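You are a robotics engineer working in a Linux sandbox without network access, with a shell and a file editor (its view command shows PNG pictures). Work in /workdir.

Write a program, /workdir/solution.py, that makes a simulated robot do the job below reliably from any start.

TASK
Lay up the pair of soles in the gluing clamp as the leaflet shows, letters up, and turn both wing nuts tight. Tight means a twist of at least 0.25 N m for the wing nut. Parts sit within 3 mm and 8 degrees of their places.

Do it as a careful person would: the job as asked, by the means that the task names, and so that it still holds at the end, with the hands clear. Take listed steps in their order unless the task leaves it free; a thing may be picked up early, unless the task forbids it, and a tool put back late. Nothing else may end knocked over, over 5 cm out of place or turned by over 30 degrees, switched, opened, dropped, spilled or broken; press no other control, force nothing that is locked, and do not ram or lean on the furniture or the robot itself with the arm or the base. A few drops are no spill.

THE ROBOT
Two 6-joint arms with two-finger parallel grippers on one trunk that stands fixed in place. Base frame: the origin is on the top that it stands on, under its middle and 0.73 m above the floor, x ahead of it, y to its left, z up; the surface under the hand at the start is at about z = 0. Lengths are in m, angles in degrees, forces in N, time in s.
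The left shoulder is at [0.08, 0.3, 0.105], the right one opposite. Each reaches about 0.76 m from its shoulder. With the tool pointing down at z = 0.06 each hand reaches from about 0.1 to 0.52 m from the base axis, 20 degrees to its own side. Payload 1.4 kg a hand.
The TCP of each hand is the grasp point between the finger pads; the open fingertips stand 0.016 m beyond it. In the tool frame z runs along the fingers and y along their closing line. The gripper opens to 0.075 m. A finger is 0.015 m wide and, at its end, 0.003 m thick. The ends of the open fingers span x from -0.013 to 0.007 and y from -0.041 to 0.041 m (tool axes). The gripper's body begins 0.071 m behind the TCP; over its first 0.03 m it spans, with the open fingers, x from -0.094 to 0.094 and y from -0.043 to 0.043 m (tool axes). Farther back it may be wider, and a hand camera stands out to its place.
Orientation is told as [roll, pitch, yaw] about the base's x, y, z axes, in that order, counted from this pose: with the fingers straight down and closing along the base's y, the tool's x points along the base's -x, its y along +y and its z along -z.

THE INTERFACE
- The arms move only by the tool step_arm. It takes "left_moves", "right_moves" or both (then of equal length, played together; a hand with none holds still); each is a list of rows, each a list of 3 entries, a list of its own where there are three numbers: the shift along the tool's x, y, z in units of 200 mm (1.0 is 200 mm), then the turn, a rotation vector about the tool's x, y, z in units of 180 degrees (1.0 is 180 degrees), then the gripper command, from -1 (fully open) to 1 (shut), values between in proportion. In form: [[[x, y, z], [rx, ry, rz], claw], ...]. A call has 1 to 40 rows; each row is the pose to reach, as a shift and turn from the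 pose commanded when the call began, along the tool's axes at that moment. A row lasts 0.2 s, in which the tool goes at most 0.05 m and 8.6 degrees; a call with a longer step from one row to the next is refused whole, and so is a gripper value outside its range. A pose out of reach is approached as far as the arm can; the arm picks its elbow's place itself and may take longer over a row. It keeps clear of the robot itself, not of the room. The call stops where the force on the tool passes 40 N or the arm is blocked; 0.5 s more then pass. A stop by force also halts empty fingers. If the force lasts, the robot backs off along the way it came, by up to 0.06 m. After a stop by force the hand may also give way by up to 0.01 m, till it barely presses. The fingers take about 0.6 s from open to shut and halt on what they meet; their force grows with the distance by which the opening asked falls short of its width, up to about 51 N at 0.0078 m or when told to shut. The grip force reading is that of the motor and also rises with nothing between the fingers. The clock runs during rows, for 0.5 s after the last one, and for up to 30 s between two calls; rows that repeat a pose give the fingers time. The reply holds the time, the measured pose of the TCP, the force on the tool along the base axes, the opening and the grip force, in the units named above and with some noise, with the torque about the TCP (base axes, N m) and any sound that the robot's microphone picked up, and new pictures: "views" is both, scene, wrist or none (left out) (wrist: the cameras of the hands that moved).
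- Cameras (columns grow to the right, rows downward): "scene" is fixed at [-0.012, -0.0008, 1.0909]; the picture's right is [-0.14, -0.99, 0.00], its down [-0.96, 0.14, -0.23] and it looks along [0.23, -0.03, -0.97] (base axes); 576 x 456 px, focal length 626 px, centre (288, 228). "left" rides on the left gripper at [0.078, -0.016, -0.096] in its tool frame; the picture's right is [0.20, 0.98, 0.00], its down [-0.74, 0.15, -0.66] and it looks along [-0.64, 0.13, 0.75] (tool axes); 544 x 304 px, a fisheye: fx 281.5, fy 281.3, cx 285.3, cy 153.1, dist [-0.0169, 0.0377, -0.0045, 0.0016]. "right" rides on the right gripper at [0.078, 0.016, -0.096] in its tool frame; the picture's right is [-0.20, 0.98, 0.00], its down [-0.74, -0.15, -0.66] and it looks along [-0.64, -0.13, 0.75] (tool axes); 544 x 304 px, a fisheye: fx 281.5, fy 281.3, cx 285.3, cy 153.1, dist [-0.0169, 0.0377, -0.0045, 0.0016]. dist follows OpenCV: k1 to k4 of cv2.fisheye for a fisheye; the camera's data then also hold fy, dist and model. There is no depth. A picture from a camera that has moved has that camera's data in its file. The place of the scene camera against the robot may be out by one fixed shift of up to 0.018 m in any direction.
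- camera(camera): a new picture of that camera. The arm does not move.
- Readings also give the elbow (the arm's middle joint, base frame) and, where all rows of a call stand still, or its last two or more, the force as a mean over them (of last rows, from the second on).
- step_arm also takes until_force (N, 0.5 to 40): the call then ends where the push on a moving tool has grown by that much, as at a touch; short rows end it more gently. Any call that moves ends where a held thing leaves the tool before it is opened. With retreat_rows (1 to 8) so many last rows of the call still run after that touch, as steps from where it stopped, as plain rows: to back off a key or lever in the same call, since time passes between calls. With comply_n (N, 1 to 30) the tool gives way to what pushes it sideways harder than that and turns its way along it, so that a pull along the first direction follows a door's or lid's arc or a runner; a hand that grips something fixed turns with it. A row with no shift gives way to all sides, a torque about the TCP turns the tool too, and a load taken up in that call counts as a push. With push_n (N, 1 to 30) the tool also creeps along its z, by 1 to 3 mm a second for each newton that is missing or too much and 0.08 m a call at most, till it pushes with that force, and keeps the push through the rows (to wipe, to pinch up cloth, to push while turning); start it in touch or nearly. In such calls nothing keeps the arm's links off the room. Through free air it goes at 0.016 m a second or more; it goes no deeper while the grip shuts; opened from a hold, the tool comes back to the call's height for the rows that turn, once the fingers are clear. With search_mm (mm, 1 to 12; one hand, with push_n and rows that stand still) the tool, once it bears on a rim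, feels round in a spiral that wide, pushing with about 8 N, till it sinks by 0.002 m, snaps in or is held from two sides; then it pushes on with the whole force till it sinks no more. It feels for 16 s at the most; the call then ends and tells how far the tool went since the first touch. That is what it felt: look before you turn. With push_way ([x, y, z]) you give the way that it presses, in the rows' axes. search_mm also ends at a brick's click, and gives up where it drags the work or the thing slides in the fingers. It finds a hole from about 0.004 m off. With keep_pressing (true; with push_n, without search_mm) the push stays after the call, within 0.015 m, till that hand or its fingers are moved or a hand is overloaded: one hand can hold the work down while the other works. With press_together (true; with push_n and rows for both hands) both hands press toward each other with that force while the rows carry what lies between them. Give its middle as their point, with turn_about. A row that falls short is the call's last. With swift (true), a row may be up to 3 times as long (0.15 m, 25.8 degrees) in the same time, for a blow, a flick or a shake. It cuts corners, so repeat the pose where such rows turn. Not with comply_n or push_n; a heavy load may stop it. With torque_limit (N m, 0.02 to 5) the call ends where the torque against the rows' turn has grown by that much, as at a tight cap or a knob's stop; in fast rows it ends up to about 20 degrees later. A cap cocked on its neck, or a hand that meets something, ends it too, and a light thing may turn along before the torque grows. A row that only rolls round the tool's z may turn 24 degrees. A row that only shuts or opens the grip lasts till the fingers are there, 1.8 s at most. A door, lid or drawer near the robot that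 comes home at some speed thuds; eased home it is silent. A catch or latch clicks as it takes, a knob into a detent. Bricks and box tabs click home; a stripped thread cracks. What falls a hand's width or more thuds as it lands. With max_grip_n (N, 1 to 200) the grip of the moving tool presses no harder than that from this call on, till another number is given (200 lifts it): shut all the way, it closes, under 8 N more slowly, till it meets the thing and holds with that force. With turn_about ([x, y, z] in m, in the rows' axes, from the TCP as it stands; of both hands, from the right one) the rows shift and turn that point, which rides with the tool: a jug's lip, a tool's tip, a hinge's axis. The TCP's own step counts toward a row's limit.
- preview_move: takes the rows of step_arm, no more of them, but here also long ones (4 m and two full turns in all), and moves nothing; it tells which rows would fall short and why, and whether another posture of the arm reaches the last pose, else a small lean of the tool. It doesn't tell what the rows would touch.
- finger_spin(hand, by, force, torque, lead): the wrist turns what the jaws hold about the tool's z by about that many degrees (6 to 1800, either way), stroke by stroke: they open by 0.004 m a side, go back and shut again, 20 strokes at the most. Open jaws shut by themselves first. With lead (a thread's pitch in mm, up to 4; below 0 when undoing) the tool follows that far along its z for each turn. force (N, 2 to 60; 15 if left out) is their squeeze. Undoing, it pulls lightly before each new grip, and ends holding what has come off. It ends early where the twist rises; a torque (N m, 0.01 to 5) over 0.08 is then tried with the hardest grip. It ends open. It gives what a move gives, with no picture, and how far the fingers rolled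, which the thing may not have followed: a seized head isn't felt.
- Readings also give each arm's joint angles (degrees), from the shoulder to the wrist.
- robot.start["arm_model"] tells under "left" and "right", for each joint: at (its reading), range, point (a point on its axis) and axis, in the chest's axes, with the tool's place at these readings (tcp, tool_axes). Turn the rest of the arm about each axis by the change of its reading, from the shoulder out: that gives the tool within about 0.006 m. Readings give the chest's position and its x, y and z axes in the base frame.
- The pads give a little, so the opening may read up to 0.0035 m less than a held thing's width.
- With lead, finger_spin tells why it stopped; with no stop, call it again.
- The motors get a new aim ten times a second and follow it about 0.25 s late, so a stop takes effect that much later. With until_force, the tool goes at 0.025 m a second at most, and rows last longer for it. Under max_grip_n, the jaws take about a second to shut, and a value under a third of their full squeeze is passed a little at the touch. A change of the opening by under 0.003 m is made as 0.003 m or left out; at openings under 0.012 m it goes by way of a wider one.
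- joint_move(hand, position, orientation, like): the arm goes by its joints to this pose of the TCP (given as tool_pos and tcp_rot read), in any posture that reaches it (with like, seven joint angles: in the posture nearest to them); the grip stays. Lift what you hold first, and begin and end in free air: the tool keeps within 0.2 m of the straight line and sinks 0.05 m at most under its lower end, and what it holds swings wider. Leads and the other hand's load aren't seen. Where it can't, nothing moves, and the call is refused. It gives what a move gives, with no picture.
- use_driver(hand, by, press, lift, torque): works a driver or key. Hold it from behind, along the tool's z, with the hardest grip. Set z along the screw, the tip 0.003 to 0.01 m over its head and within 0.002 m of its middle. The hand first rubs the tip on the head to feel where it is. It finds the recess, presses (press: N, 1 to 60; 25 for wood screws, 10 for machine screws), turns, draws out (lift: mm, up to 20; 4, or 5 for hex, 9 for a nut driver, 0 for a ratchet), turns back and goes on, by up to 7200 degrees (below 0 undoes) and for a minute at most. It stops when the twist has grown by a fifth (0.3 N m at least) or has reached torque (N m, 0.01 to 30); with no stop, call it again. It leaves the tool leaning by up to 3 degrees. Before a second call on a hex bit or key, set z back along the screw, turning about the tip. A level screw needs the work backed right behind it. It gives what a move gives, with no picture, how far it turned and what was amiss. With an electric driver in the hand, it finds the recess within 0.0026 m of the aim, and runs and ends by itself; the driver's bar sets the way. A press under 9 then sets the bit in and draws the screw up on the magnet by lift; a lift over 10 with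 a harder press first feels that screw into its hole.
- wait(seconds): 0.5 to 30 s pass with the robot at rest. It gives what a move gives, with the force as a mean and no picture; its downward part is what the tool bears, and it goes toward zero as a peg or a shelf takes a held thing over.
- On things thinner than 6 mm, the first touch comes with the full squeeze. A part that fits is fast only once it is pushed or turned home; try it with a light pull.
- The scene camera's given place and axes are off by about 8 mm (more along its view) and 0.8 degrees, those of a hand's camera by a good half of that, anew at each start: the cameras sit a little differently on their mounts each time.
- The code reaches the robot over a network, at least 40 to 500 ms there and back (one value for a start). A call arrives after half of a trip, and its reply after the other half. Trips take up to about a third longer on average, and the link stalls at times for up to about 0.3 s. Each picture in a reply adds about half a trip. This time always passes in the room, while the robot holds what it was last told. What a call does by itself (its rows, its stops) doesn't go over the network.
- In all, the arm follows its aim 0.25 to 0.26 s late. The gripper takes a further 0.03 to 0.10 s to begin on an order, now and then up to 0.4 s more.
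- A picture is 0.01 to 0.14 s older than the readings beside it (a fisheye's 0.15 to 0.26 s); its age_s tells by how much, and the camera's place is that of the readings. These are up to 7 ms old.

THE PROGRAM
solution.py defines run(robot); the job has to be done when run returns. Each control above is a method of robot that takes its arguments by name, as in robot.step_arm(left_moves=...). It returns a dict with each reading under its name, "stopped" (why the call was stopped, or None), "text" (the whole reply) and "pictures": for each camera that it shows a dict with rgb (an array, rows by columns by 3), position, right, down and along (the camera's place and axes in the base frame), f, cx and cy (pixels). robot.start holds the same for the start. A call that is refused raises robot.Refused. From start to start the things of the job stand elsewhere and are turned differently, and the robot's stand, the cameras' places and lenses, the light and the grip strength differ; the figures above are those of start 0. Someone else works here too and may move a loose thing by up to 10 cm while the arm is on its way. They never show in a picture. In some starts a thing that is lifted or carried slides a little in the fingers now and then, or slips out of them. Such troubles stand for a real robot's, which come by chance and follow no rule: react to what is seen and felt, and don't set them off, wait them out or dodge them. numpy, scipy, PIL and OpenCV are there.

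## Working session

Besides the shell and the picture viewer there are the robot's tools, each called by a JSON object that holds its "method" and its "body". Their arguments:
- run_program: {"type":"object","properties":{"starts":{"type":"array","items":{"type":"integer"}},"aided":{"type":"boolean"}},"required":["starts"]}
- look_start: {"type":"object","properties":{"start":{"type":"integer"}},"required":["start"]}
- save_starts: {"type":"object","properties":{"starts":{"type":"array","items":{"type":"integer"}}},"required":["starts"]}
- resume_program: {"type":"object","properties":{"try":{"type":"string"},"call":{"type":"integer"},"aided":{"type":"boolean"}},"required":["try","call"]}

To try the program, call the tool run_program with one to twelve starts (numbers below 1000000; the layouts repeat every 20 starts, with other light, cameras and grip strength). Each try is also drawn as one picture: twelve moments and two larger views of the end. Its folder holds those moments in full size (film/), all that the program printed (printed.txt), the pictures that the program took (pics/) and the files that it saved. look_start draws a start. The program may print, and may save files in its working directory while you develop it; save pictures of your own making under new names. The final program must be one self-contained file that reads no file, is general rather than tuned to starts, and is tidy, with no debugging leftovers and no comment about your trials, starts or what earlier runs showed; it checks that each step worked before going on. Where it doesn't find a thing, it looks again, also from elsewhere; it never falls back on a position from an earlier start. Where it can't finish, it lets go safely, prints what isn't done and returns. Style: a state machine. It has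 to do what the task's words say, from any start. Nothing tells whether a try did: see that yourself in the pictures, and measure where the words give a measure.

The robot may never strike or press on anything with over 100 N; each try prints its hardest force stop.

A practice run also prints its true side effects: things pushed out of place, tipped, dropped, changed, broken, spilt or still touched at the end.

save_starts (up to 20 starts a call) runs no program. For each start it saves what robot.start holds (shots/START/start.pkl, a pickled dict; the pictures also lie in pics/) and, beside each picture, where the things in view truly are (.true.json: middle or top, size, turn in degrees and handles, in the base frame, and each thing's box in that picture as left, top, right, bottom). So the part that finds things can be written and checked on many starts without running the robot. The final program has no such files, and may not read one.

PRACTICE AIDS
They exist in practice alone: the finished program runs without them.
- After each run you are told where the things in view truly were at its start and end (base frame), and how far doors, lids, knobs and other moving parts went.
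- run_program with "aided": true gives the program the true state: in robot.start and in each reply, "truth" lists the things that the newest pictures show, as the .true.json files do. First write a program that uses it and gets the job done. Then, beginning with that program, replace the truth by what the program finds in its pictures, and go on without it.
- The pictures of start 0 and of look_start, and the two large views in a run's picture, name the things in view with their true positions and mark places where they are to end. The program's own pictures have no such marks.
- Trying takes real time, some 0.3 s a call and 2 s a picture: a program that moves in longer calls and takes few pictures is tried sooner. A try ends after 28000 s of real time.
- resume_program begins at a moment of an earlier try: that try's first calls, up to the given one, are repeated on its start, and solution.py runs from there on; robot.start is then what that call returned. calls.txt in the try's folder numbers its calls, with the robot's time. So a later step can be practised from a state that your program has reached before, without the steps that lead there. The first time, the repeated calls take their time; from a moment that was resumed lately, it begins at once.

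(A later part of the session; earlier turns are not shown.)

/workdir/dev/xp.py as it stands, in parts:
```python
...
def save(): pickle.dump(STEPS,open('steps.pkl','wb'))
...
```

{"method": "run_program", "body": {"starts": [636,656,632,635,637,638,640,641,642,643,659,676]}}

```text
start 636: the program ran to its end; ended at 1267 s after 635 calls; force stops 0; side effects: none; picture: runs/052_start636/film.png
truly, at the start (base frame, m): steel clamp bed middle [0.293, -0.116, 0.049], turned -90.0 degrees; black left outsole middle [0.291, 0.058, 0.021], turned -3.0 degrees; white left midsole middle [0.291, -0.292, 0.022], turned 2.0 degrees; pink left footbed middle [0.291, 0.156, 0.021], turned -2.0 degrees; left wooden pressure pad middle [0.452, 0.212, 0.019], turned 90.0 degrees; black right outsole middle [0.291, -0.485, 0.021], turned 3.0 degrees; white right midsole middle [0.291, 0.257, 0.022], turned -2.0 degrees; pink right footbed middle [0.291, -0.387, 0.021], turned 2.0 degrees; right wooden pressure pad middle [0.452, -0.444, 0.019], turned -90.0 degrees; red clamp bar middle [0.48, -0.011, 0.015], turned -90.0 degrees; white nylon washer middle [0.405, -0.174, 0.014], turned -90.0 degrees; red clamp bar middle [0.48, -0.221, 0.015], turned -90.0 degrees; white nylon washer middle [0.402, 0.092, 0.014], turned -40.0 degrees; wing nut middle [0.414, -0.053, 0.019], turned 47.0 degrees; wing nut middle [0.428, -0.233, 0.019], turned 89.0 degrees; teal work board middle [0.343, -0.116, 0.009], turned -90.0 degrees
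truly, at the end (base frame, m): steel clamp bed middle [0.293, -0.117, 0.049], turned -90.0 degrees; black left outsole middle [0.292, -0.065, 0.022], turned 0.0 degrees; white left midsole middle [0.292, -0.065, 0.031], turned 0.0 degrees; pink left footbed middle [0.293, -0.066, 0.039], turned 1.0 degrees; left wooden pressure pad middle [0.293, -0.064, 0.052], turned 0.0 degrees; black right outsole middle [0.291, -0.169, 0.022], turned -1.0 degrees; white right midsole middle [0.292, -0.168, 0.03], turned -1.0 degrees; pink right footbed middle [0.292, -0.168, 0.039], turned -1.0 degrees; right wooden pressure pad middle [0.293, -0.169, 0.052], turned 0.0 degrees; red clamp bar middle [0.251, -0.117, 0.062], turned -90.0 degrees; white nylon washer middle [0.334, -0.117, 0.071], turned -144.0 degrees; red clamp bar middle [0.334, -0.117, 0.062], turned 90.0 degrees; white nylon washer middle [0.251, -0.117, 0.071], turned 107.0 degrees; wing nut middle [0.335, -0.117, 0.087], turned -62.0 degrees; wing nut middle [0.251, -0.117, 0.087], turned -169.0 degrees; teal work board middle [0.343, -0.116, 0.009], turned -90.0 degrees
The fingers did not close well on the washer
The soles are laid up and both wing nuts are tight

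start 656: the program ran to its end; ended at 1449 s after 715 calls; force stops 0; side effects: none; picture: runs/052_start656/film.png
truly, at the start (base frame, m): steel clamp bed middle [0.293, -0.116, 0.049], turned -90.0 degrees; black left outsole middle [0.291, 0.058, 0.021], turned -3.0 degrees; white left midsole middle [0.291, -0.292, 0.022], turned 2.0 degrees; pink left footbed middle [0.291, 0.156, 0.021], turned -2.0 degrees; left wooden pressure pad middle [0.452, 0.212, 0.019], turned 90.0 degrees; black right outsole middle [0.291, -0.485, 0.021], turned 3.0 degrees; white right midsole middle [0.291, 0.257, 0.022], turned -2.0 degrees; pink right footbed middle [0.291, -0.387, 0.021], turned 2.0 degrees; right wooden pressure pad middle [0.452, -0.444, 0.019], turned -90.0 degrees; red clamp bar middle [0.48, -0.011, 0.015], turned -90.0 degrees; white nylon washer middle [0.405, -0.174, 0.014], turned -90.0 degrees; red clamp bar middle [0.48, -0.221, 0.015], turned -90.0 degrees; white nylon washer middle [0.402, 0.092, 0.014], turned -40.0 degrees; wing nut middle [0.414, -0.053, 0.019], turned 47.0 degrees; wing nut middle [0.428, -0.233, 0.019], turned 89.0 degrees; teal work board middle [0.343, -0.116, 0.009], turned -90.0 degrees
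truly, at the end (base frame, m): steel clamp bed middle [0.293, -0.116, 0.049], turned -90.0 degrees; black left outsole middle [0.292, -0.064, 0.022], turned 0.0 degrees; white left midsole middle [0.293, -0.065, 0.03], turned 0.0 degrees; pink left footbed middle [0.294, -0.065, 0.039], turned 1.0 degrees; left wooden pressure pad middle [0.294, -0.064, 0.052], turned -1.0 degrees; black right outsole middle [0.292, -0.167, 0.022], turned 0.0 degrees; white right midsole middle [0.292, -0.167, 0.03], turned 0.0 degrees; pink right footbed middle [0.292, -0.167, 0.039], turned 0.0 degrees; right wooden pressure pad middle [0.294, -0.168, 0.052], turned 0.0 degrees; red clamp bar middle [0.335, -0.116, 0.062], turned -90.0 degrees; white nylon washer middle [0.336, -0.116, 0.071], turned 26.0 degrees; red clamp bar middle [0.251, -0.115, 0.062], turned 90.0 degrees; white nylon washer middle [0.251, -0.115, 0.071], turned -128.0 degrees; wing nut middle [0.335, -0.116, 0.087], turned -87.0 degrees; wing nut middle [0.251, -0.116, 0.087], turned -149.0 degrees; teal work board middle [0.343, -0.116, 0.009], turned -90.0 degrees
The bar did not go down into its place
The nut did not go down into its place
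The soles are laid up and both wing nuts are tight

start 632: the program ran to its end; ended at 1353 s after 743 calls; force stops 0; side effects: none; picture: runs/052_start632/film.png
truly, at the start (base frame, m): steel clamp bed middle [0.293, -0.166, 0.049], turned -90.0 degrees; black left outsole middle [0.291, 0.008, 0.021], turned -3.0 degrees; white left midsole middle [0.291, -0.342, 0.022], turned 2.0 degrees; pink left footbed middle [0.291, 0.106, 0.021], turned -2.0 degrees; left wooden pressure pad middle [0.473, 0.161, 0.019], turned -152.0 degrees; black right outsole middle [0.291, -0.535, 0.021], turned 3.0 degrees; white right midsole middle [0.291, 0.207, 0.022], turned -2.0 degrees; pink right footbed middle [0.291, -0.437, 0.021], turned 2.0 degrees; right wooden pressure pad middle [0.458, -0.481, 0.019], turned 44.0 degrees; red clamp bar middle [0.48, -0.061, 0.015], turned -90.0 degrees; white nylon washer middle [0.394, -0.362, 0.014], turned 139.0 degrees; red clamp bar middle [0.48, -0.271, 0.015], turned -90.0 degrees; white nylon washer middle [0.431, -0.201, 0.014], turned -90.0 degrees; wing nut middle [0.422, 0.034, 0.019], turned 70.0 degrees; wing nut middle [0.431, -0.286, 0.022], turned -90.0 degrees; teal work board middle [0.343, -0.166, 0.009], turned -90.0 degrees
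truly, at the end (base frame, m): steel clamp bed middle [0.293, -0.167, 0.049], turned -90.0 degrees; black left outsole middle [0.292, -0.115, 0.022], turned 0.0 degrees; white left midsole middle [0.293, -0.115, 0.031], turned 0.0 degrees; pink left footbed middle [0.293, -0.116, 0.04], turned 0.0 degrees; left wooden pressure pad middle [0.294, -0.115, 0.052], turned -1.0 degrees; black right outsole middle [0.292, -0.219, 0.022], turned 0.0 degrees; white right midsole middle [0.292, -0.218, 0.031], turned 1.0 degrees; pink right footbed middle [0.292, -0.218, 0.039], turned 1.0 degrees; right wooden pressure pad middle [0.292, -0.218, 0.052], turned 0.0 degrees; red clamp bar middle [0.251, -0.166, 0.062], turned -91.0 degrees; white nylon washer middle [0.252, -0.167, 0.071], turned 5.0 degrees; red clamp bar middle [0.334, -0.168, 0.062], turned -91.0 degrees; white nylon washer middle [0.334, -0.167, 0.071], turned -112.0 degrees; wing nut middle [0.251, -0.167, 0.087], turned -38.0 degrees; wing nut middle [0.335, -0.167, 0.087], turned 96.0 degrees; teal work board middle [0.343, -0.166, 0.009], turned -90.0 degrees
The right midsole did not go down into its place
The bar did not go down into its place
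The nut did not go down into its place
The soles are laid up and both wing nuts are tight

start 635: the program ran to its end; ended at 1462 s after 672 calls; force stops 0; side effects: none; picture: runs/052_start635/film.png
truly, at the start (base frame, m): steel clamp bed middle [0.214, -0.108, 0.049], turned 178.0 degrees; black left outsole middle [0.291, 0.058, 0.021], turned -3.0 degrees; white left midsole middle [0.291, -0.292, 0.022], turned 2.0 degrees; pink left footbed middle [0.291, 0.156, 0.021], turned -2.0 degrees; left wooden pressure pad middle [0.477, 0.211, 0.019], turned 140.0 degrees; black right outsole middle [0.291, -0.485, 0.021], turned 3.0 degrees; white right midsole middle [0.291, 0.257, 0.022], turned -2.0 degrees; pink right footbed middle [0.291, -0.387, 0.021], turned 2.0 degrees; right wooden pressure pad middle [0.489, -0.465, 0.019], turned 157.0 degrees; red clamp bar middle [0.48, -0.011, 0.015], turned -90.0 degrees; white nylon washer middle [0.431, -0.081, 0.014], turned -90.0 degrees; red clamp bar middle [0.48, -0.221, 0.015], turned -90.0 degrees; white nylon washer middle [0.431, -0.151, 0.014], turned -90.0 degrees; wing nut middle [0.41, 0.044, 0.019], turned -173.0 degrees; wing nut middle [0.406, -0.305, 0.019], turned -45.0 degrees; teal work board middle [0.343, -0.116, 0.009], turned -90.0 degrees
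truly, at the end (base frame, m): steel clamp bed middle [0.214, -0.108, 0.049], turned 178.0 degrees; black left outsole middle [0.266, -0.109, 0.022], turned -91.0 degrees; white left midsole middle [0.266, -0.11, 0.031], turned -91.0 degrees; pink left footbed middle [0.265, -0.11, 0.04], turned -91.0 degrees; left wooden pressure pad middle [0.265, -0.11, 0.052], turned -92.0 degrees; black right outsole middle [0.163, -0.105, 0.022], turned -91.0 degrees; white right midsole middle [0.163, -0.105, 0.031], turned -91.0 degrees; pink right footbed middle [0.163, -0.106, 0.039], turned -92.0 degrees; right wooden pressure pad middle [0.162, -0.108, 0.052], turned -92.0 degrees; red clamp bar middle [0.216, -0.067, 0.062], turned 179.0 degrees; red clamp bar middle [0.212, -0.151, 0.062], turned 179.0 degrees; white nylon washer middle [0.212, -0.151, 0.071], turned -44.0 degrees; wing nut middle [0.215, -0.066, 0.087], turned -9.0 degrees; wing nut middle [0.213, -0.15, 0.087], turned -59.0 degrees; teal work board middle [0.343, -0.116, 0.009], turned -90.0 degrees
The soles are laid up and both wing nuts are tight

start 637: the program ran to its end; ended at 1289 s after 613 calls; force stops 0; side effects: none; picture: runs/052_start637/film.png
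truly, at the start (base frame, m): steel clamp bed middle [0.243, -0.066, 0.049], turned -90.0 degrees; black left outsole middle [0.241, 0.108, 0.021], turned -3.0 degrees; white left midsole middle [0.241, -0.242, 0.022], turned 2.0 degrees; pink left footbed middle [0.241, 0.206, 0.021], turned -2.0 degrees; left wooden pressure pad middle [0.42, 0.298, 0.019], turned 88.0 degrees; black right outsole middle [0.241, -0.435, 0.021], turned 3.0 degrees; white right midsole middle [0.241, 0.307, 0.022], turned -2.0 degrees; pink right footbed middle [0.241, -0.337, 0.021], turned 2.0 degrees; right wooden pressure pad middle [0.402, -0.394, 0.019], turned -90.0 degrees; red clamp bar middle [0.43, 0.039, 0.015], turned -90.0 degrees; white nylon washer middle [0.374, -0.044, 0.014], turned 11.0 degrees; red clamp bar middle [0.43, -0.171, 0.015], turned -90.0 degrees; white nylon washer middle [0.375, -0.103, 0.014], turned 51.0 degrees; wing nut middle [0.381, 0.054, 0.022], turned -90.0 degrees; wing nut middle [0.381, -0.186, 0.022], turned -90.0 degrees; clamp leaflet middle [0.56, -0.08, 0.133], turned -90.0 degrees
truly, at the end (base frame, m): steel clamp bed middle [0.243, -0.067, 0.049], turned -90.0 degrees; black left outsole middle [0.242, -0.014, 0.022], turned 1.0 degrees; white left midsole middle [0.242, -0.014, 0.031], turned 1.0 degrees; pink left footbed middle [0.243, -0.016, 0.04], turned 0.0 degrees; left wooden pressure pad middle [0.244, -0.014, 0.052], turned -1.0 degrees; black right outsole middle [0.242, -0.117, 0.022], turned 1.0 degrees; white right midsole middle [0.242, -0.117, 0.031], turned 0.0 degrees; pink right footbed middle [0.243, -0.117, 0.039], turned 0.0 degrees; right wooden pressure pad middle [0.242, -0.117, 0.052], turned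 0.0 degrees; red clamp bar middle [0.201, -0.066, 0.062], turned -91.0 degrees; white nylon washer middle [0.284, -0.067, 0.071], turned -174.0 degrees; red clamp bar middle [0.285, -0.067, 0.062], turned -91.0 degrees; white nylon washer middle [0.201, -0.066, 0.071], turned -163.0 degrees; wing nut middle [0.285, -0.067, 0.087], turned -58.0 degrees; wing nut middle [0.201, -0.066, 0.087], turned -11.0 degrees; teal work board middle [0.293, -0.066, 0.009], turned -90.0 degrees
The soles are laid up and both wing nuts are tight

start 638: the program ran to its end; ended at 1432 s after 651 calls; force stops 0; side effects: none; picture: runs/052_start638/film.png
truly, at the start (base frame, m): steel clamp bed middle [0.293, -0.116, 0.049], turned -90.0 degrees; black left outsole middle [0.291, 0.058, 0.021], turned -3.0 degrees; white left midsole middle [0.291, -0.292, 0.022], turned 2.0 degrees; pink left footbed middle [0.291, 0.156, 0.021], turned -2.0 degrees; left wooden pressure pad middle [0.452, 0.212, 0.019], turned 90.0 degrees; black right outsole middle [0.291, -0.485, 0.021], turned 3.0 degrees; white right midsole middle [0.291, 0.257, 0.022], turned -2.0 degrees; pink right footbed middle [0.291, -0.387, 0.021], turned 2.0 degrees; right wooden pressure pad middle [0.452, -0.49, 0.019], turned -69.0 degrees; red clamp bar middle [0.48, -0.011, 0.015], turned -90.0 degrees; white nylon washer middle [0.406, -0.305, 0.014], turned -43.0 degrees; red clamp bar middle [0.48, -0.221, 0.015], turned -90.0 degrees; white nylon washer middle [0.431, -0.151, 0.014], turned -90.0 degrees; wing nut middle [0.406, -0.057, 0.018], turned 161.0 degrees; wing nut middle [0.424, -0.241, 0.019], turned -104.0 degrees; teal work board middle [0.343, -0.116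, 0.009], turned -90.0 degrees
truly, at the end (base frame, m): steel clamp bed middle [0.293, -0.117, 0.049], turned -90.0 degrees; black left outsole middle [0.294, -0.066, 0.022], turned 0.0 degrees; white left midsole middle [0.292, -0.065, 0.031], turned 0.0 degrees; pink left footbed middle [0.294, -0.067, 0.04], turned 1.0 degrees; left wooden pressure pad middle [0.294, -0.065, 0.052], turned -1.0 degrees; black right outsole middle [0.291, -0.168, 0.022], turned 0.0 degrees; white right midsole middle [0.293, -0.168, 0.031], turned 0.0 degrees; pink right footbed middle [0.292, -0.168, 0.039], turned 0.0 degrees; right wooden pressure pad middle [0.293, -0.168, 0.052], turned -1.0 degrees; red clamp bar middle [0.251, -0.116, 0.062], turned -90.0 degrees; white nylon washer middle [0.25, -0.116, 0.071], turned 5.0 degrees; red clamp bar middle [0.335, -0.117, 0.062], turned -91.0 degrees; white nylon washer middle [0.334, -0.117, 0.071], turned 148.0 degrees; wing nut middle [0.335, -0.117, 0.087], turned 94.0 degrees; wing nut middle [0.251, -0.117, 0.087], turned 152.0 degrees; teal work board middle [0.343, -0.116, 0.009], turned -90.0 degrees
The left pad slipped out of the fingers
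The soles are laid up and both wing nuts are tight

start 640: the program ran to its end; ended at 1421 s after 689 calls; force stops 0; side effects: none; picture: runs/052_start640/film.png
truly, at the start (base frame, m): steel clamp bed middle [0.188, -0.064, 0.049], turned -84.0 degrees; black left outsole middle [0.241, 0.108, 0.021], turned -3.0 degrees; white left midsole middle [0.241, -0.242, 0.022], turned 2.0 degrees; pink left footbed middle [0.241, 0.206, 0.021], turned -2.0 degrees; left wooden pressure pad middle [0.421, 0.248, 0.019], turned -84.0 degrees; black right outsole middle [0.241, -0.435, 0.021], turned 3.0 degrees; white right midsole middle [0.241, 0.307, 0.022], turned -2.0 degrees; pink right footbed middle [0.241, -0.337, 0.021], turned 2.0 degrees; right wooden pressure pad middle [0.43, -0.373, 0.019], turned -26.0 degrees; red clamp bar middle [0.43, 0.039, 0.015], turned -90.0 degrees; white nylon washer middle [0.381, 0.0, 0.014], turned -99.0 degrees; red clamp bar middle [0.43, -0.171, 0.015], turned -90.0 degrees; white nylon washer middle [0.378, -0.055, 0.014], turned -81.0 degrees; wing nut middle [0.357, 0.109, 0.019], turned -176.0 degrees; wing nut middle [0.371, -0.229, 0.019], turned 96.0 degrees; clamp leaflet middle [0.56, -0.08, 0.133], turned -90.0 degrees
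truly, at the end (base frame, m): steel clamp bed middle [0.189, -0.065, 0.049], turned -84.0 degrees; white left midsole middle [0.183, -0.012, 0.031], turned 6.0 degrees; left wooden pressure pad middle [0.182, -0.013, 0.052], turned 7.0 degrees; black right outsole middle [0.193, -0.115, 0.022], turned 7.0 degrees; white right midsole middle [0.193, -0.115, 0.031], turned 7.0 degrees; pink right footbed middle [0.193, -0.115, 0.039], turned 6.0 degrees; right wooden pressure pad middle [0.195, -0.117, 0.052], turned 7.0 degrees; red clamp bar middle [0.231, -0.059, 0.062], turned -83.0 degrees; white nylon washer middle [0.148, -0.069, 0.071], turned -163.0 degrees; red clamp bar middle [0.148, -0.069, 0.062], turned -83.0 degrees; white nylon washer middle [0.23, -0.06, 0.071], turned 42.0 degrees; wing nut middle [0.23, -0.06, 0.087], turned -67.0 degrees; wing nut middle [0.147, -0.069, 0.087], turned -162.0 degrees; teal work board middle [0.293, -0.066, 0.009], turned -90.0 degrees
The left pad did not go down into its place
The nut slipped out of the fingers
The soles are laid up and both wing nuts are tight

start 641: the program ran to its end; ended at 1153 s after 615 calls; force stops 0; side effects: none; picture: runs/052_start641/film.png
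truly, at the start (base frame, m): steel clamp bed middle [0.293, -0.116, 0.049], turned -90.0 degrees; black left outsole middle [0.291, 0.058, 0.021], turned -3.0 degrees; white left midsole middle [0.291, -0.292, 0.022], turned 2.0 degrees; pink left footbed middle [0.291, 0.156, 0.021], turned -2.0 degrees; left wooden pressure pad middle [0.454, 0.274, 0.019], turned -63.0 degrees; black right outsole middle [0.291, -0.485, 0.021], turned 3.0 degrees; white right midsole middle [0.291, 0.257, 0.022], turned -2.0 degrees; pink right footbed middle [0.291, -0.387, 0.021], turned 2.0 degrees; right wooden pressure pad middle [0.475, -0.436, 0.019], turned 7.0 degrees; red clamp bar middle [0.48, -0.011, 0.015], turned -90.0 degrees; white nylon washer middle [0.431, -0.081, 0.014], turned -90.0 degrees; red clamp bar middle [0.48, -0.221, 0.015], turned -90.0 degrees; white nylon washer middle [0.392, 0.082, 0.014], turned 155.0 degrees; wing nut middle [0.431, 0.004, 0.022], turned -90.0 degrees; wing nut middle [0.404, -0.12, 0.018], turned 179.0 degrees; teal work board middle [0.343, -0.116, 0.009], turned -90.0 degrees
truly, at the end (base frame, m): steel clamp bed middle [0.293, -0.117, 0.049], turned -90.0 degrees; black left outsole middle [0.292, -0.065, 0.022], turned 1.0 degrees; white left midsole middle [0.292, -0.066, 0.031], turned -1.0 degrees; pink left footbed middle [0.293, -0.065, 0.04], turned 1.0 degrees; left wooden pressure pad middle [0.294, -0.065, 0.052], turned 0.0 degrees; black right outsole middle [0.291, -0.169, 0.022], turned -1.0 degrees; white right midsole middle [0.291, -0.168, 0.031], turned 0.0 degrees; pink right footbed middle [0.292, -0.167, 0.039], turned 0.0 degrees; right wooden pressure pad middle [0.293, -0.167, 0.052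], turned 0.0 degrees; red clamp bar middle [0.251, -0.116, 0.062], turned -90.0 degrees; white nylon washer middle [0.335, -0.117, 0.071], turned 107.0 degrees; red clamp bar middle [0.335, -0.117, 0.062], turned -90.0 degrees; white nylon washer middle [0.25, -0.116, 0.071], turned 107.0 degrees; wing nut middle [0.251, -0.116, 0.087], turned -27.0 degrees; wing nut middle [0.335, -0.117, 0.087], turned 126.0 degrees; teal work board middle [0.343, -0.116, 0.009], turned -90.0 degrees
The soles are laid up and both wing nuts are tight

start 642: the program ran to its end; ended at 1445 s after 657 calls; force stops 0; side effects: none; picture: runs/052_start642/film.png
truly, at the start (base frame, m): steel clamp bed middle [0.293, -0.116, 0.049], turned -90.0 degrees; black left outsole middle [0.291, 0.058, 0.021], turned -3.0 degrees; white left midsole middle [0.291, -0.292, 0.022], turned 2.0 degrees; pink left footbed middle [0.291, 0.156, 0.021], turned -2.0 degrees; left wooden pressure pad middle [0.452, 0.212, 0.019], turned 90.0 degrees; black right outsole middle [0.291, -0.485, 0.021], turned 3.0 degrees; white right midsole middle [0.291, 0.257, 0.022], turned -2.0 degrees; pink right footbed middle [0.291, -0.387, 0.021], turned 2.0 degrees; right wooden pressure pad middle [0.479, -0.507, 0.019], turned 161.0 degrees; red clamp bar middle [0.48, -0.011, 0.015], turned -90.0 degrees; white nylon washer middle [0.431, -0.081, 0.014], turned -90.0 degrees; red clamp bar middle [0.48, -0.221, 0.015], turned -90.0 degrees; white nylon washer middle [0.431, -0.151, 0.014], turned -90.0 degrees; wing nut middle [0.41, 0.069, 0.019], turned 78.0 degrees; wing nut middle [0.431, -0.236, 0.022], turned -90.0 degrees; teal work board middle [0.343, -0.116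, 0.009], turned -90.0 degrees
truly, at the end (base frame, m): steel clamp bed middle [0.293, -0.117, 0.049], turned -90.0 degrees; black left outsole middle [0.294, -0.065, 0.022], turned 1.0 degrees; white left midsole middle [0.293, -0.065, 0.031], turned -1.0 degrees; pink left footbed middle [0.295, -0.065, 0.04], turned 0.0 degrees; left wooden pressure pad middle [0.294, -0.065, 0.052], turned -1.0 degrees; black right outsole middle [0.292, -0.168, 0.022], turned 0.0 degrees; white right midsole middle [0.293, -0.167, 0.031], turned -1.0 degrees; pink right footbed middle [0.292, -0.167, 0.039], turned 0.0 degrees; right wooden pressure pad middle [0.293, -0.167, 0.052], turned 0.0 degrees; red clamp bar middle [0.252, -0.116, 0.062], turned -91.0 degrees; white nylon washer middle [0.251, -0.117, 0.071], turned 98.0 degrees; red clamp bar middle [0.336, -0.116, 0.062], turned -91.0 degrees; white nylon washer middle [0.335, -0.117, 0.071], turned 110.0 degrees; wing nut middle [0.251, -0.116, 0.087], turned -18.0 degrees; wing nut middle [0.335, -0.117, 0.087], turned -53.0 degrees; teal work board middle [0.343, -0.116, 0.009], turned -90.0 degrees
The soles are laid up and both wing nuts are tight

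start 643: the program ran to its end; ended at 1402 s after 621 calls; force stops 0; side effects: none; picture: runs/052_start643/film.png
truly, at the start (base frame, m): steel clamp bed middle [0.243, -0.066, 0.049], turned -90.0 degrees; black left outsole middle [0.241, 0.108, 0.021], turned -3.0 degrees; white left midsole middle [0.241, -0.242, 0.022], turned 2.0 degrees; pink left footbed middle [0.241, 0.206, 0.021], turned -2.0 degrees; left wooden pressure pad middle [0.416, 0.287, 0.019], turned 143.0 degrees; black right outsole middle [0.241, -0.435, 0.021], turned 3.0 degrees; white right midsole middle [0.241, 0.307, 0.022], turned -2.0 degrees; pink right footbed middle [0.241, -0.337, 0.021], turned 2.0 degrees; right wooden pressure pad middle [0.414, -0.393, 0.019], turned -45.0 degrees; red clamp bar middle [0.43, 0.039, 0.015], turned -90.0 degrees; white nylon washer middle [0.381, -0.031, 0.014], turned -90.0 degrees; red clamp bar middle [0.43, -0.171, 0.015], turned -90.0 degrees; white nylon washer middle [0.381, -0.101, 0.014], turned -90.0 degrees; wing nut middle [0.352, 0.145, 0.019], turned 70.0 degrees; wing nut middle [0.365, -0.156, 0.019], turned 113.0 degrees; clamp leaflet middle [0.56, -0.08, 0.133], turned -90.0 degrees
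truly, at the end (base frame, m): steel clamp bed middle [0.243, -0.067, 0.049], turned -90.0 degrees; black left outsole middle [0.243, -0.015, 0.022], turned 1.0 degrees; white left midsole middle [0.242, -0.015, 0.031], turned 1.0 degrees; pink left footbed middle [0.243, -0.015, 0.04], turned 1.0 degrees; left wooden pressure pad middle [0.244, -0.015, 0.052], turned -1.0 degrees; black right outsole middle [0.241, -0.118, 0.022], turned 0.0 degrees; white right midsole middle [0.242, -0.117, 0.031], turned 1.0 degrees; pink right footbed middle [0.242, -0.117, 0.039], turned 0.0 degrees; right wooden pressure pad middle [0.242, -0.117, 0.052], turned 0.0 degrees; red clamp bar middle [0.201, -0.066, 0.062], turned -91.0 degrees; white nylon washer middle [0.201, -0.066, 0.071], turned 25.0 degrees; red clamp bar middle [0.285, -0.068, 0.062], turned -91.0 degrees; white nylon washer middle [0.284, -0.066, 0.071], turned -79.0 degrees; wing nut middle [0.201, -0.067, 0.087], turned -14.0 degrees; wing nut middle [0.285, -0.067, 0.087], turned 124.0 degrees; teal work board middle [0.293, -0.066, 0.009], turned -90.0 degrees
The soles are laid up and both wing nuts are tight

start 659: the program ran to its end; ended at 1353 s after 642 calls; force stops 0; side effects: none; picture: runs/052_start659/film.png
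truly, at the start (base frame, m): steel clamp bed middle [0.209, -0.102, 0.049], turned -96.0 degrees; black left outsole middle [0.291, 0.058, 0.021], turned -3.0 degrees; white left midsole middle [0.291, -0.292, 0.022], turned 2.0 degrees; pink left footbed middle [0.291, 0.156, 0.021], turned -2.0 degrees; left wooden pressure pad middle [0.469, 0.259, 0.019], turned 153.0 degrees; black right outsole middle [0.291, -0.485, 0.021], turned 3.0 degrees; white right midsole middle [0.291, 0.257, 0.022], turned -2.0 degrees; pink right footbed middle [0.291, -0.387, 0.021], turned 2.0 degrees; right wooden pressure pad middle [0.452, -0.444, 0.019], turned -90.0 degrees; red clamp bar middle [0.48, -0.011, 0.015], turned -90.0 degrees; white nylon washer middle [0.403, -0.097, 0.014], turned 31.0 degrees; red clamp bar middle [0.48, -0.221, 0.015], turned -90.0 degrees; white nylon washer middle [0.431, -0.151, 0.014], turned -90.0 degrees; wing nut middle [0.424, 0.064, 0.019], turned -50.0 degrees; wing nut middle [0.417, -0.202, 0.019], turned 76.0 degrees; teal work board middle [0.343, -0.116, 0.009], turned -90.0 degrees
truly, at the end (base frame, m): steel clamp bed middle [0.21, -0.102, 0.049], turned -96.0 degrees; black left outsole middle [0.215, -0.05, 0.022], turned -5.0 degrees; white left midsole middle [0.215, -0.052, 0.03], turned -7.0 degrees; pink left footbed middle [0.216, -0.052, 0.039], turned -6.0 degrees; left wooden pressure pad middle [0.216, -0.05, 0.052], turned -6.0 degrees; black right outsole middle [0.203, -0.154, 0.022], turned -7.0 degrees; white right midsole middle [0.203, -0.153, 0.03], turned -6.0 degrees; pink right footbed middle [0.205, -0.153, 0.039], turned -7.0 degrees; right wooden pressure pad middle [0.205, -0.153, 0.052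], turned -7.0 degrees; red clamp bar middle [0.252, -0.106, 0.062], turned -96.0 degrees; white nylon washer middle [0.251, -0.107, 0.071], turned 176.0 degrees; red clamp bar middle [0.169, -0.097, 0.062], turned 84.0 degrees; wing nut middle [0.168, -0.098, 0.087], turned 24.0 degrees; wing nut middle [0.252, -0.107, 0.087], turned -56.0 degrees; teal work board middle [0.343, -0.116, 0.009], turned -90.0 degrees
The right outsole slipped out of the fingers
The soles are laid up and both wing nuts are tight

start 676: the program ran to its end; ended at 1299 s after 631 calls; force stops 0; side effects: none; picture: runs/052_start676/film.png
truly, at the start (base frame, m): steel clamp bed middle [0.293, -0.116, 0.049], turned -90.0 degrees; black left outsole middle [0.291, 0.058, 0.021], turned -3.0 degrees; white left midsole middle [0.291, -0.292, 0.022], turned 2.0 degrees; pink left footbed middle [0.291, 0.156, 0.021], turned -2.0 degrees; left wooden pressure pad middle [0.452, 0.212, 0.019], turned 90.0 degrees; black right outsole middle [0.291, -0.485, 0.021], turned 3.0 degrees; white right midsole middle [0.291, 0.257, 0.022], turned -2.0 degrees; pink right footbed middle [0.291, -0.387, 0.021], turned 2.0 degrees; right wooden pressure pad middle [0.452, -0.444, 0.019], turned -90.0 degrees; red clamp bar middle [0.48, -0.011, 0.015], turned -90.0 degrees; white nylon washer middle [0.405, -0.174, 0.014], turned -90.0 degrees; red clamp bar middle [0.48, -0.221, 0.015], turned -90.0 degrees; white nylon washer middle [0.402, 0.092, 0.014], turned -40.0 degrees; wing nut middle [0.414, -0.053, 0.019], turned 47.0 degrees; wing nut middle [0.428, -0.233, 0.019], turned 89.0 degrees; teal work board middle [0.343, -0.116, 0.009], turned -90.0 degrees
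truly, at the end (base frame, m): steel clamp bed middle [0.293, -0.117, 0.049], turned -90.0 degrees; black left outsole middle [0.292, -0.066, 0.022], turned -1.0 degrees; white left midsole middle [0.293, -0.066, 0.031], turned -1.0 degrees; pink left footbed middle [0.293, -0.066, 0.039], turned 0.0 degrees; left wooden pressure pad middle [0.293, -0.065, 0.052], turned -1.0 degrees; black right outsole middle [0.291, -0.169, 0.022], turned -1.0 degrees; white right midsole middle [0.292, -0.168, 0.03], turned -1.0 degrees; pink right footbed middle [0.293, -0.168, 0.039], turned -1.0 degrees; right wooden pressure pad middle [0.293, -0.169, 0.052], turned 0.0 degrees; red clamp bar middle [0.251, -0.116, 0.062], turned -90.0 degrees; white nylon washer middle [0.334, -0.117, 0.071], turned -113.0 degrees; red clamp bar middle [0.334, -0.117, 0.062], turned 90.0 degrees; white nylon washer middle [0.251, -0.117, 0.071], turned 110.0 degrees; wing nut middle [0.335, -0.117, 0.087], turned -59.0 degrees; wing nut middle [0.251, -0.117, 0.087], turned -170.0 degrees; teal work board middle [0.343, -0.116, 0.009], turned -90.0 degrees
The soles are laid up and both wing nuts are tight
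```

```bash
cd /workdir && cmp solution.py bak/solution_052.py && cmp solution.py runs/052_start676/solution.py && echo same && wc -l solution.py && ls runs/052_start640/film && for s in 640 635 659; do ls runs/052_start$s/pics | grep png | tail -14 | tr '\n' ' '; echo; done
```

```text
same
2141 solution.py
00_0s.png
01_42s.png
02_110s.png
03_181s.png
04_252s.png
05_349s.png
06_481s.png
07_661s.png
08_866s.png
09_1074s.png
10_1255s.png
11_1421s.png
628_right.png 630_right.png 632_right.png 638_right.png 649_right.png 651_right.png 656_right.png 659_right.png 661_right.png 673_right.png 687_right.png 704_right.png 721_right.png 737_right.png 
609_left.png 611_left.png 613_left.png 620_left.png 633_right.png 635_right.png 641_right.png 643_right.png 645_right.png 652_right.png 667_right.png 683_right.png 700_right.png 717_right.png 
574_left.png 576_left.png 578_left.png 584_left.png 597_right.png 599_right.png 605_right.png 607_right.png 609_right.png 619_right.png 634_right.png 652_right.png 669_right.png 685_right.png 
```

View /workdir/runs/052_start640/film.png

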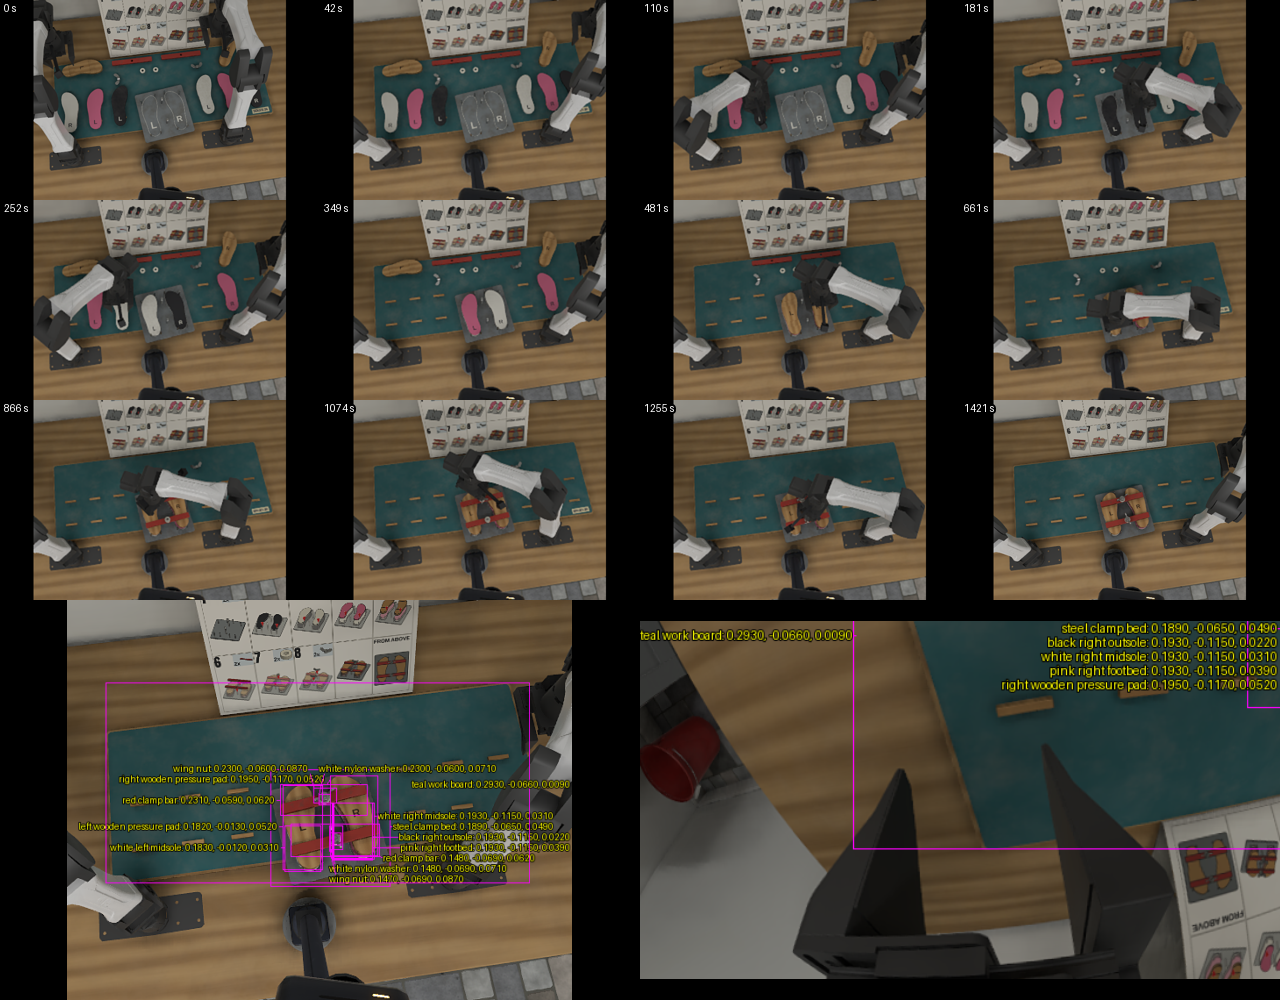

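```bash
cd /workdir && python3 - <<'E'
from PIL import Image,ImageDraw
import numpy as np
names=[(635,'652_right'),(635,'717_right'),(659,'619_right'),(659,'685_right')]
W=Image.new('RGB',(544*2,304*2))
for i,(s,n) in enumerate(names):
    im=Image.fromarray(np.clip(np.array(Image.open('runs/052_start%d/pics/%s.png'%(s,n)).convert('RGB'))*1.3,0,255).astype('uint8'))
    ImageDraw.Draw(im).text((4,4),'%d %s'%(s,n),fill='yellow');W.paste(im,((i%2)*544,(i//2)*304))
W.resize((1632,912),Image.LANCZOS).save('/tmp/v.png')
E
grep -n '#' solution.py | grep -v -- '-----' | cut -c1-140; grep -c 'open(\|pickle\|truth' solution.py
```

```text
111:# Colour of an upward face and how much its brightness varies.
320:# One finger's rim in the tool frame, y counted from its gripping face.
324:# A hand's entries in the filter: joint offsets, sag under weight, camera mount, joint play.
820:    # Black and white by turns outside the mask leave the median alone.
850:    # The plate may lie in deep shade, and then a white thing on it looks like steel in the light.
977:        # A few edges may fit by chance, along the rim of something else.
1091:    # Each place has its x, y, slant and width; the heel and the ball serve where the waist is hemmed in.
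1127:    # What it costs if the gripper comes within these margins of a thing, where it has to and where it may choose.
1172:        # A small part may topple or roll, so it is kept well inside the board.
1225:        # A loose nut or washer may be shoved aside.
1237:            # A little chance keeps a futile try from being repeated.
1324:# The upward force that tells of a touch (N).
1358:        # The joints hunt round their aim, so only a part of a small miss is taken for real.
1397:# The share of its edges that has to fit before a part counts as found.
1399:# Above this height nothing stands on the board.
1401:# The left hand's places for looking over its half of the table: x, y, yaw and pitch.
1404:# Where to try for a stud, along the tool's x and y; the camera judges x the worst.
1407:# The soft arm falls short by this much when it drags something.
1409:# The thread: its pitch, how far a nut runs down it, and the half turns that this may take.
1411:# The twist that counts as tight, and the reading that proves it in spite of the joints' friction (N m).
1413:# A nut trails the turning hand by this angle, with a wing against a finger.
1415:# The tool's height over a nut's underside while it turns the nut, and the openings that tell of a grip on the hub.
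1664:            # A long part that may have fallen has to fit well before it is taken to lie flat.
1689:        # The battens are left out while it is not known what covers them.
1747:            # A part that will not go into its place is put down and taken anew.
1943:            # A peck that went much deeper than a later one was in the hole after all.
1953:                # The stud's axis and top tell better than the camera how the part sits in the fingers.
0
```

View /tmp/v.png

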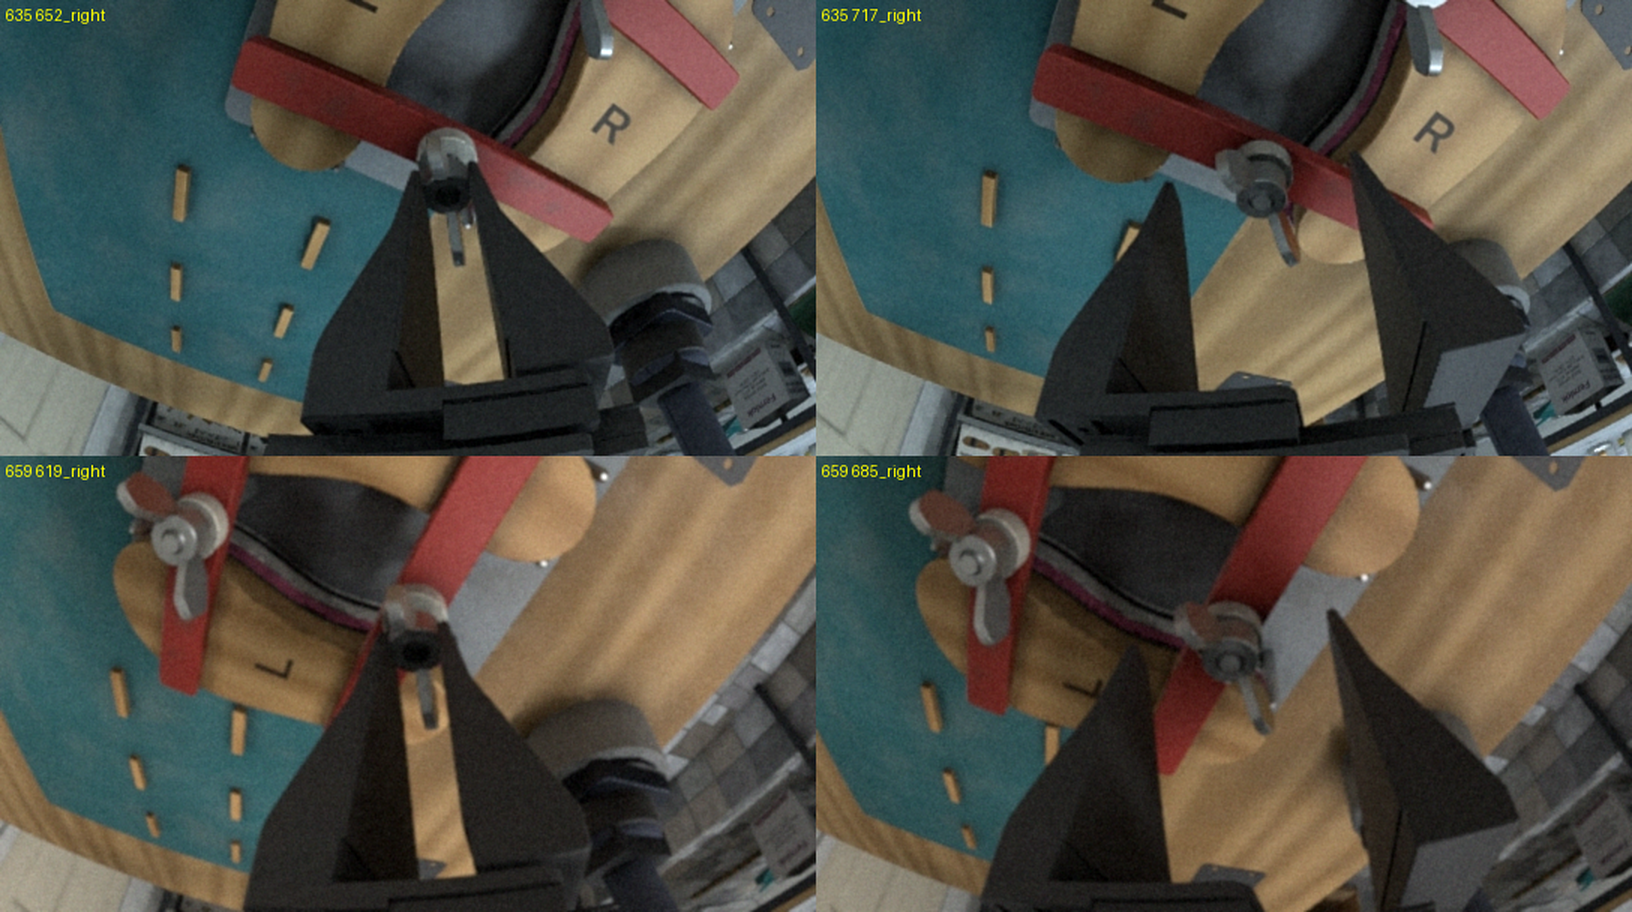

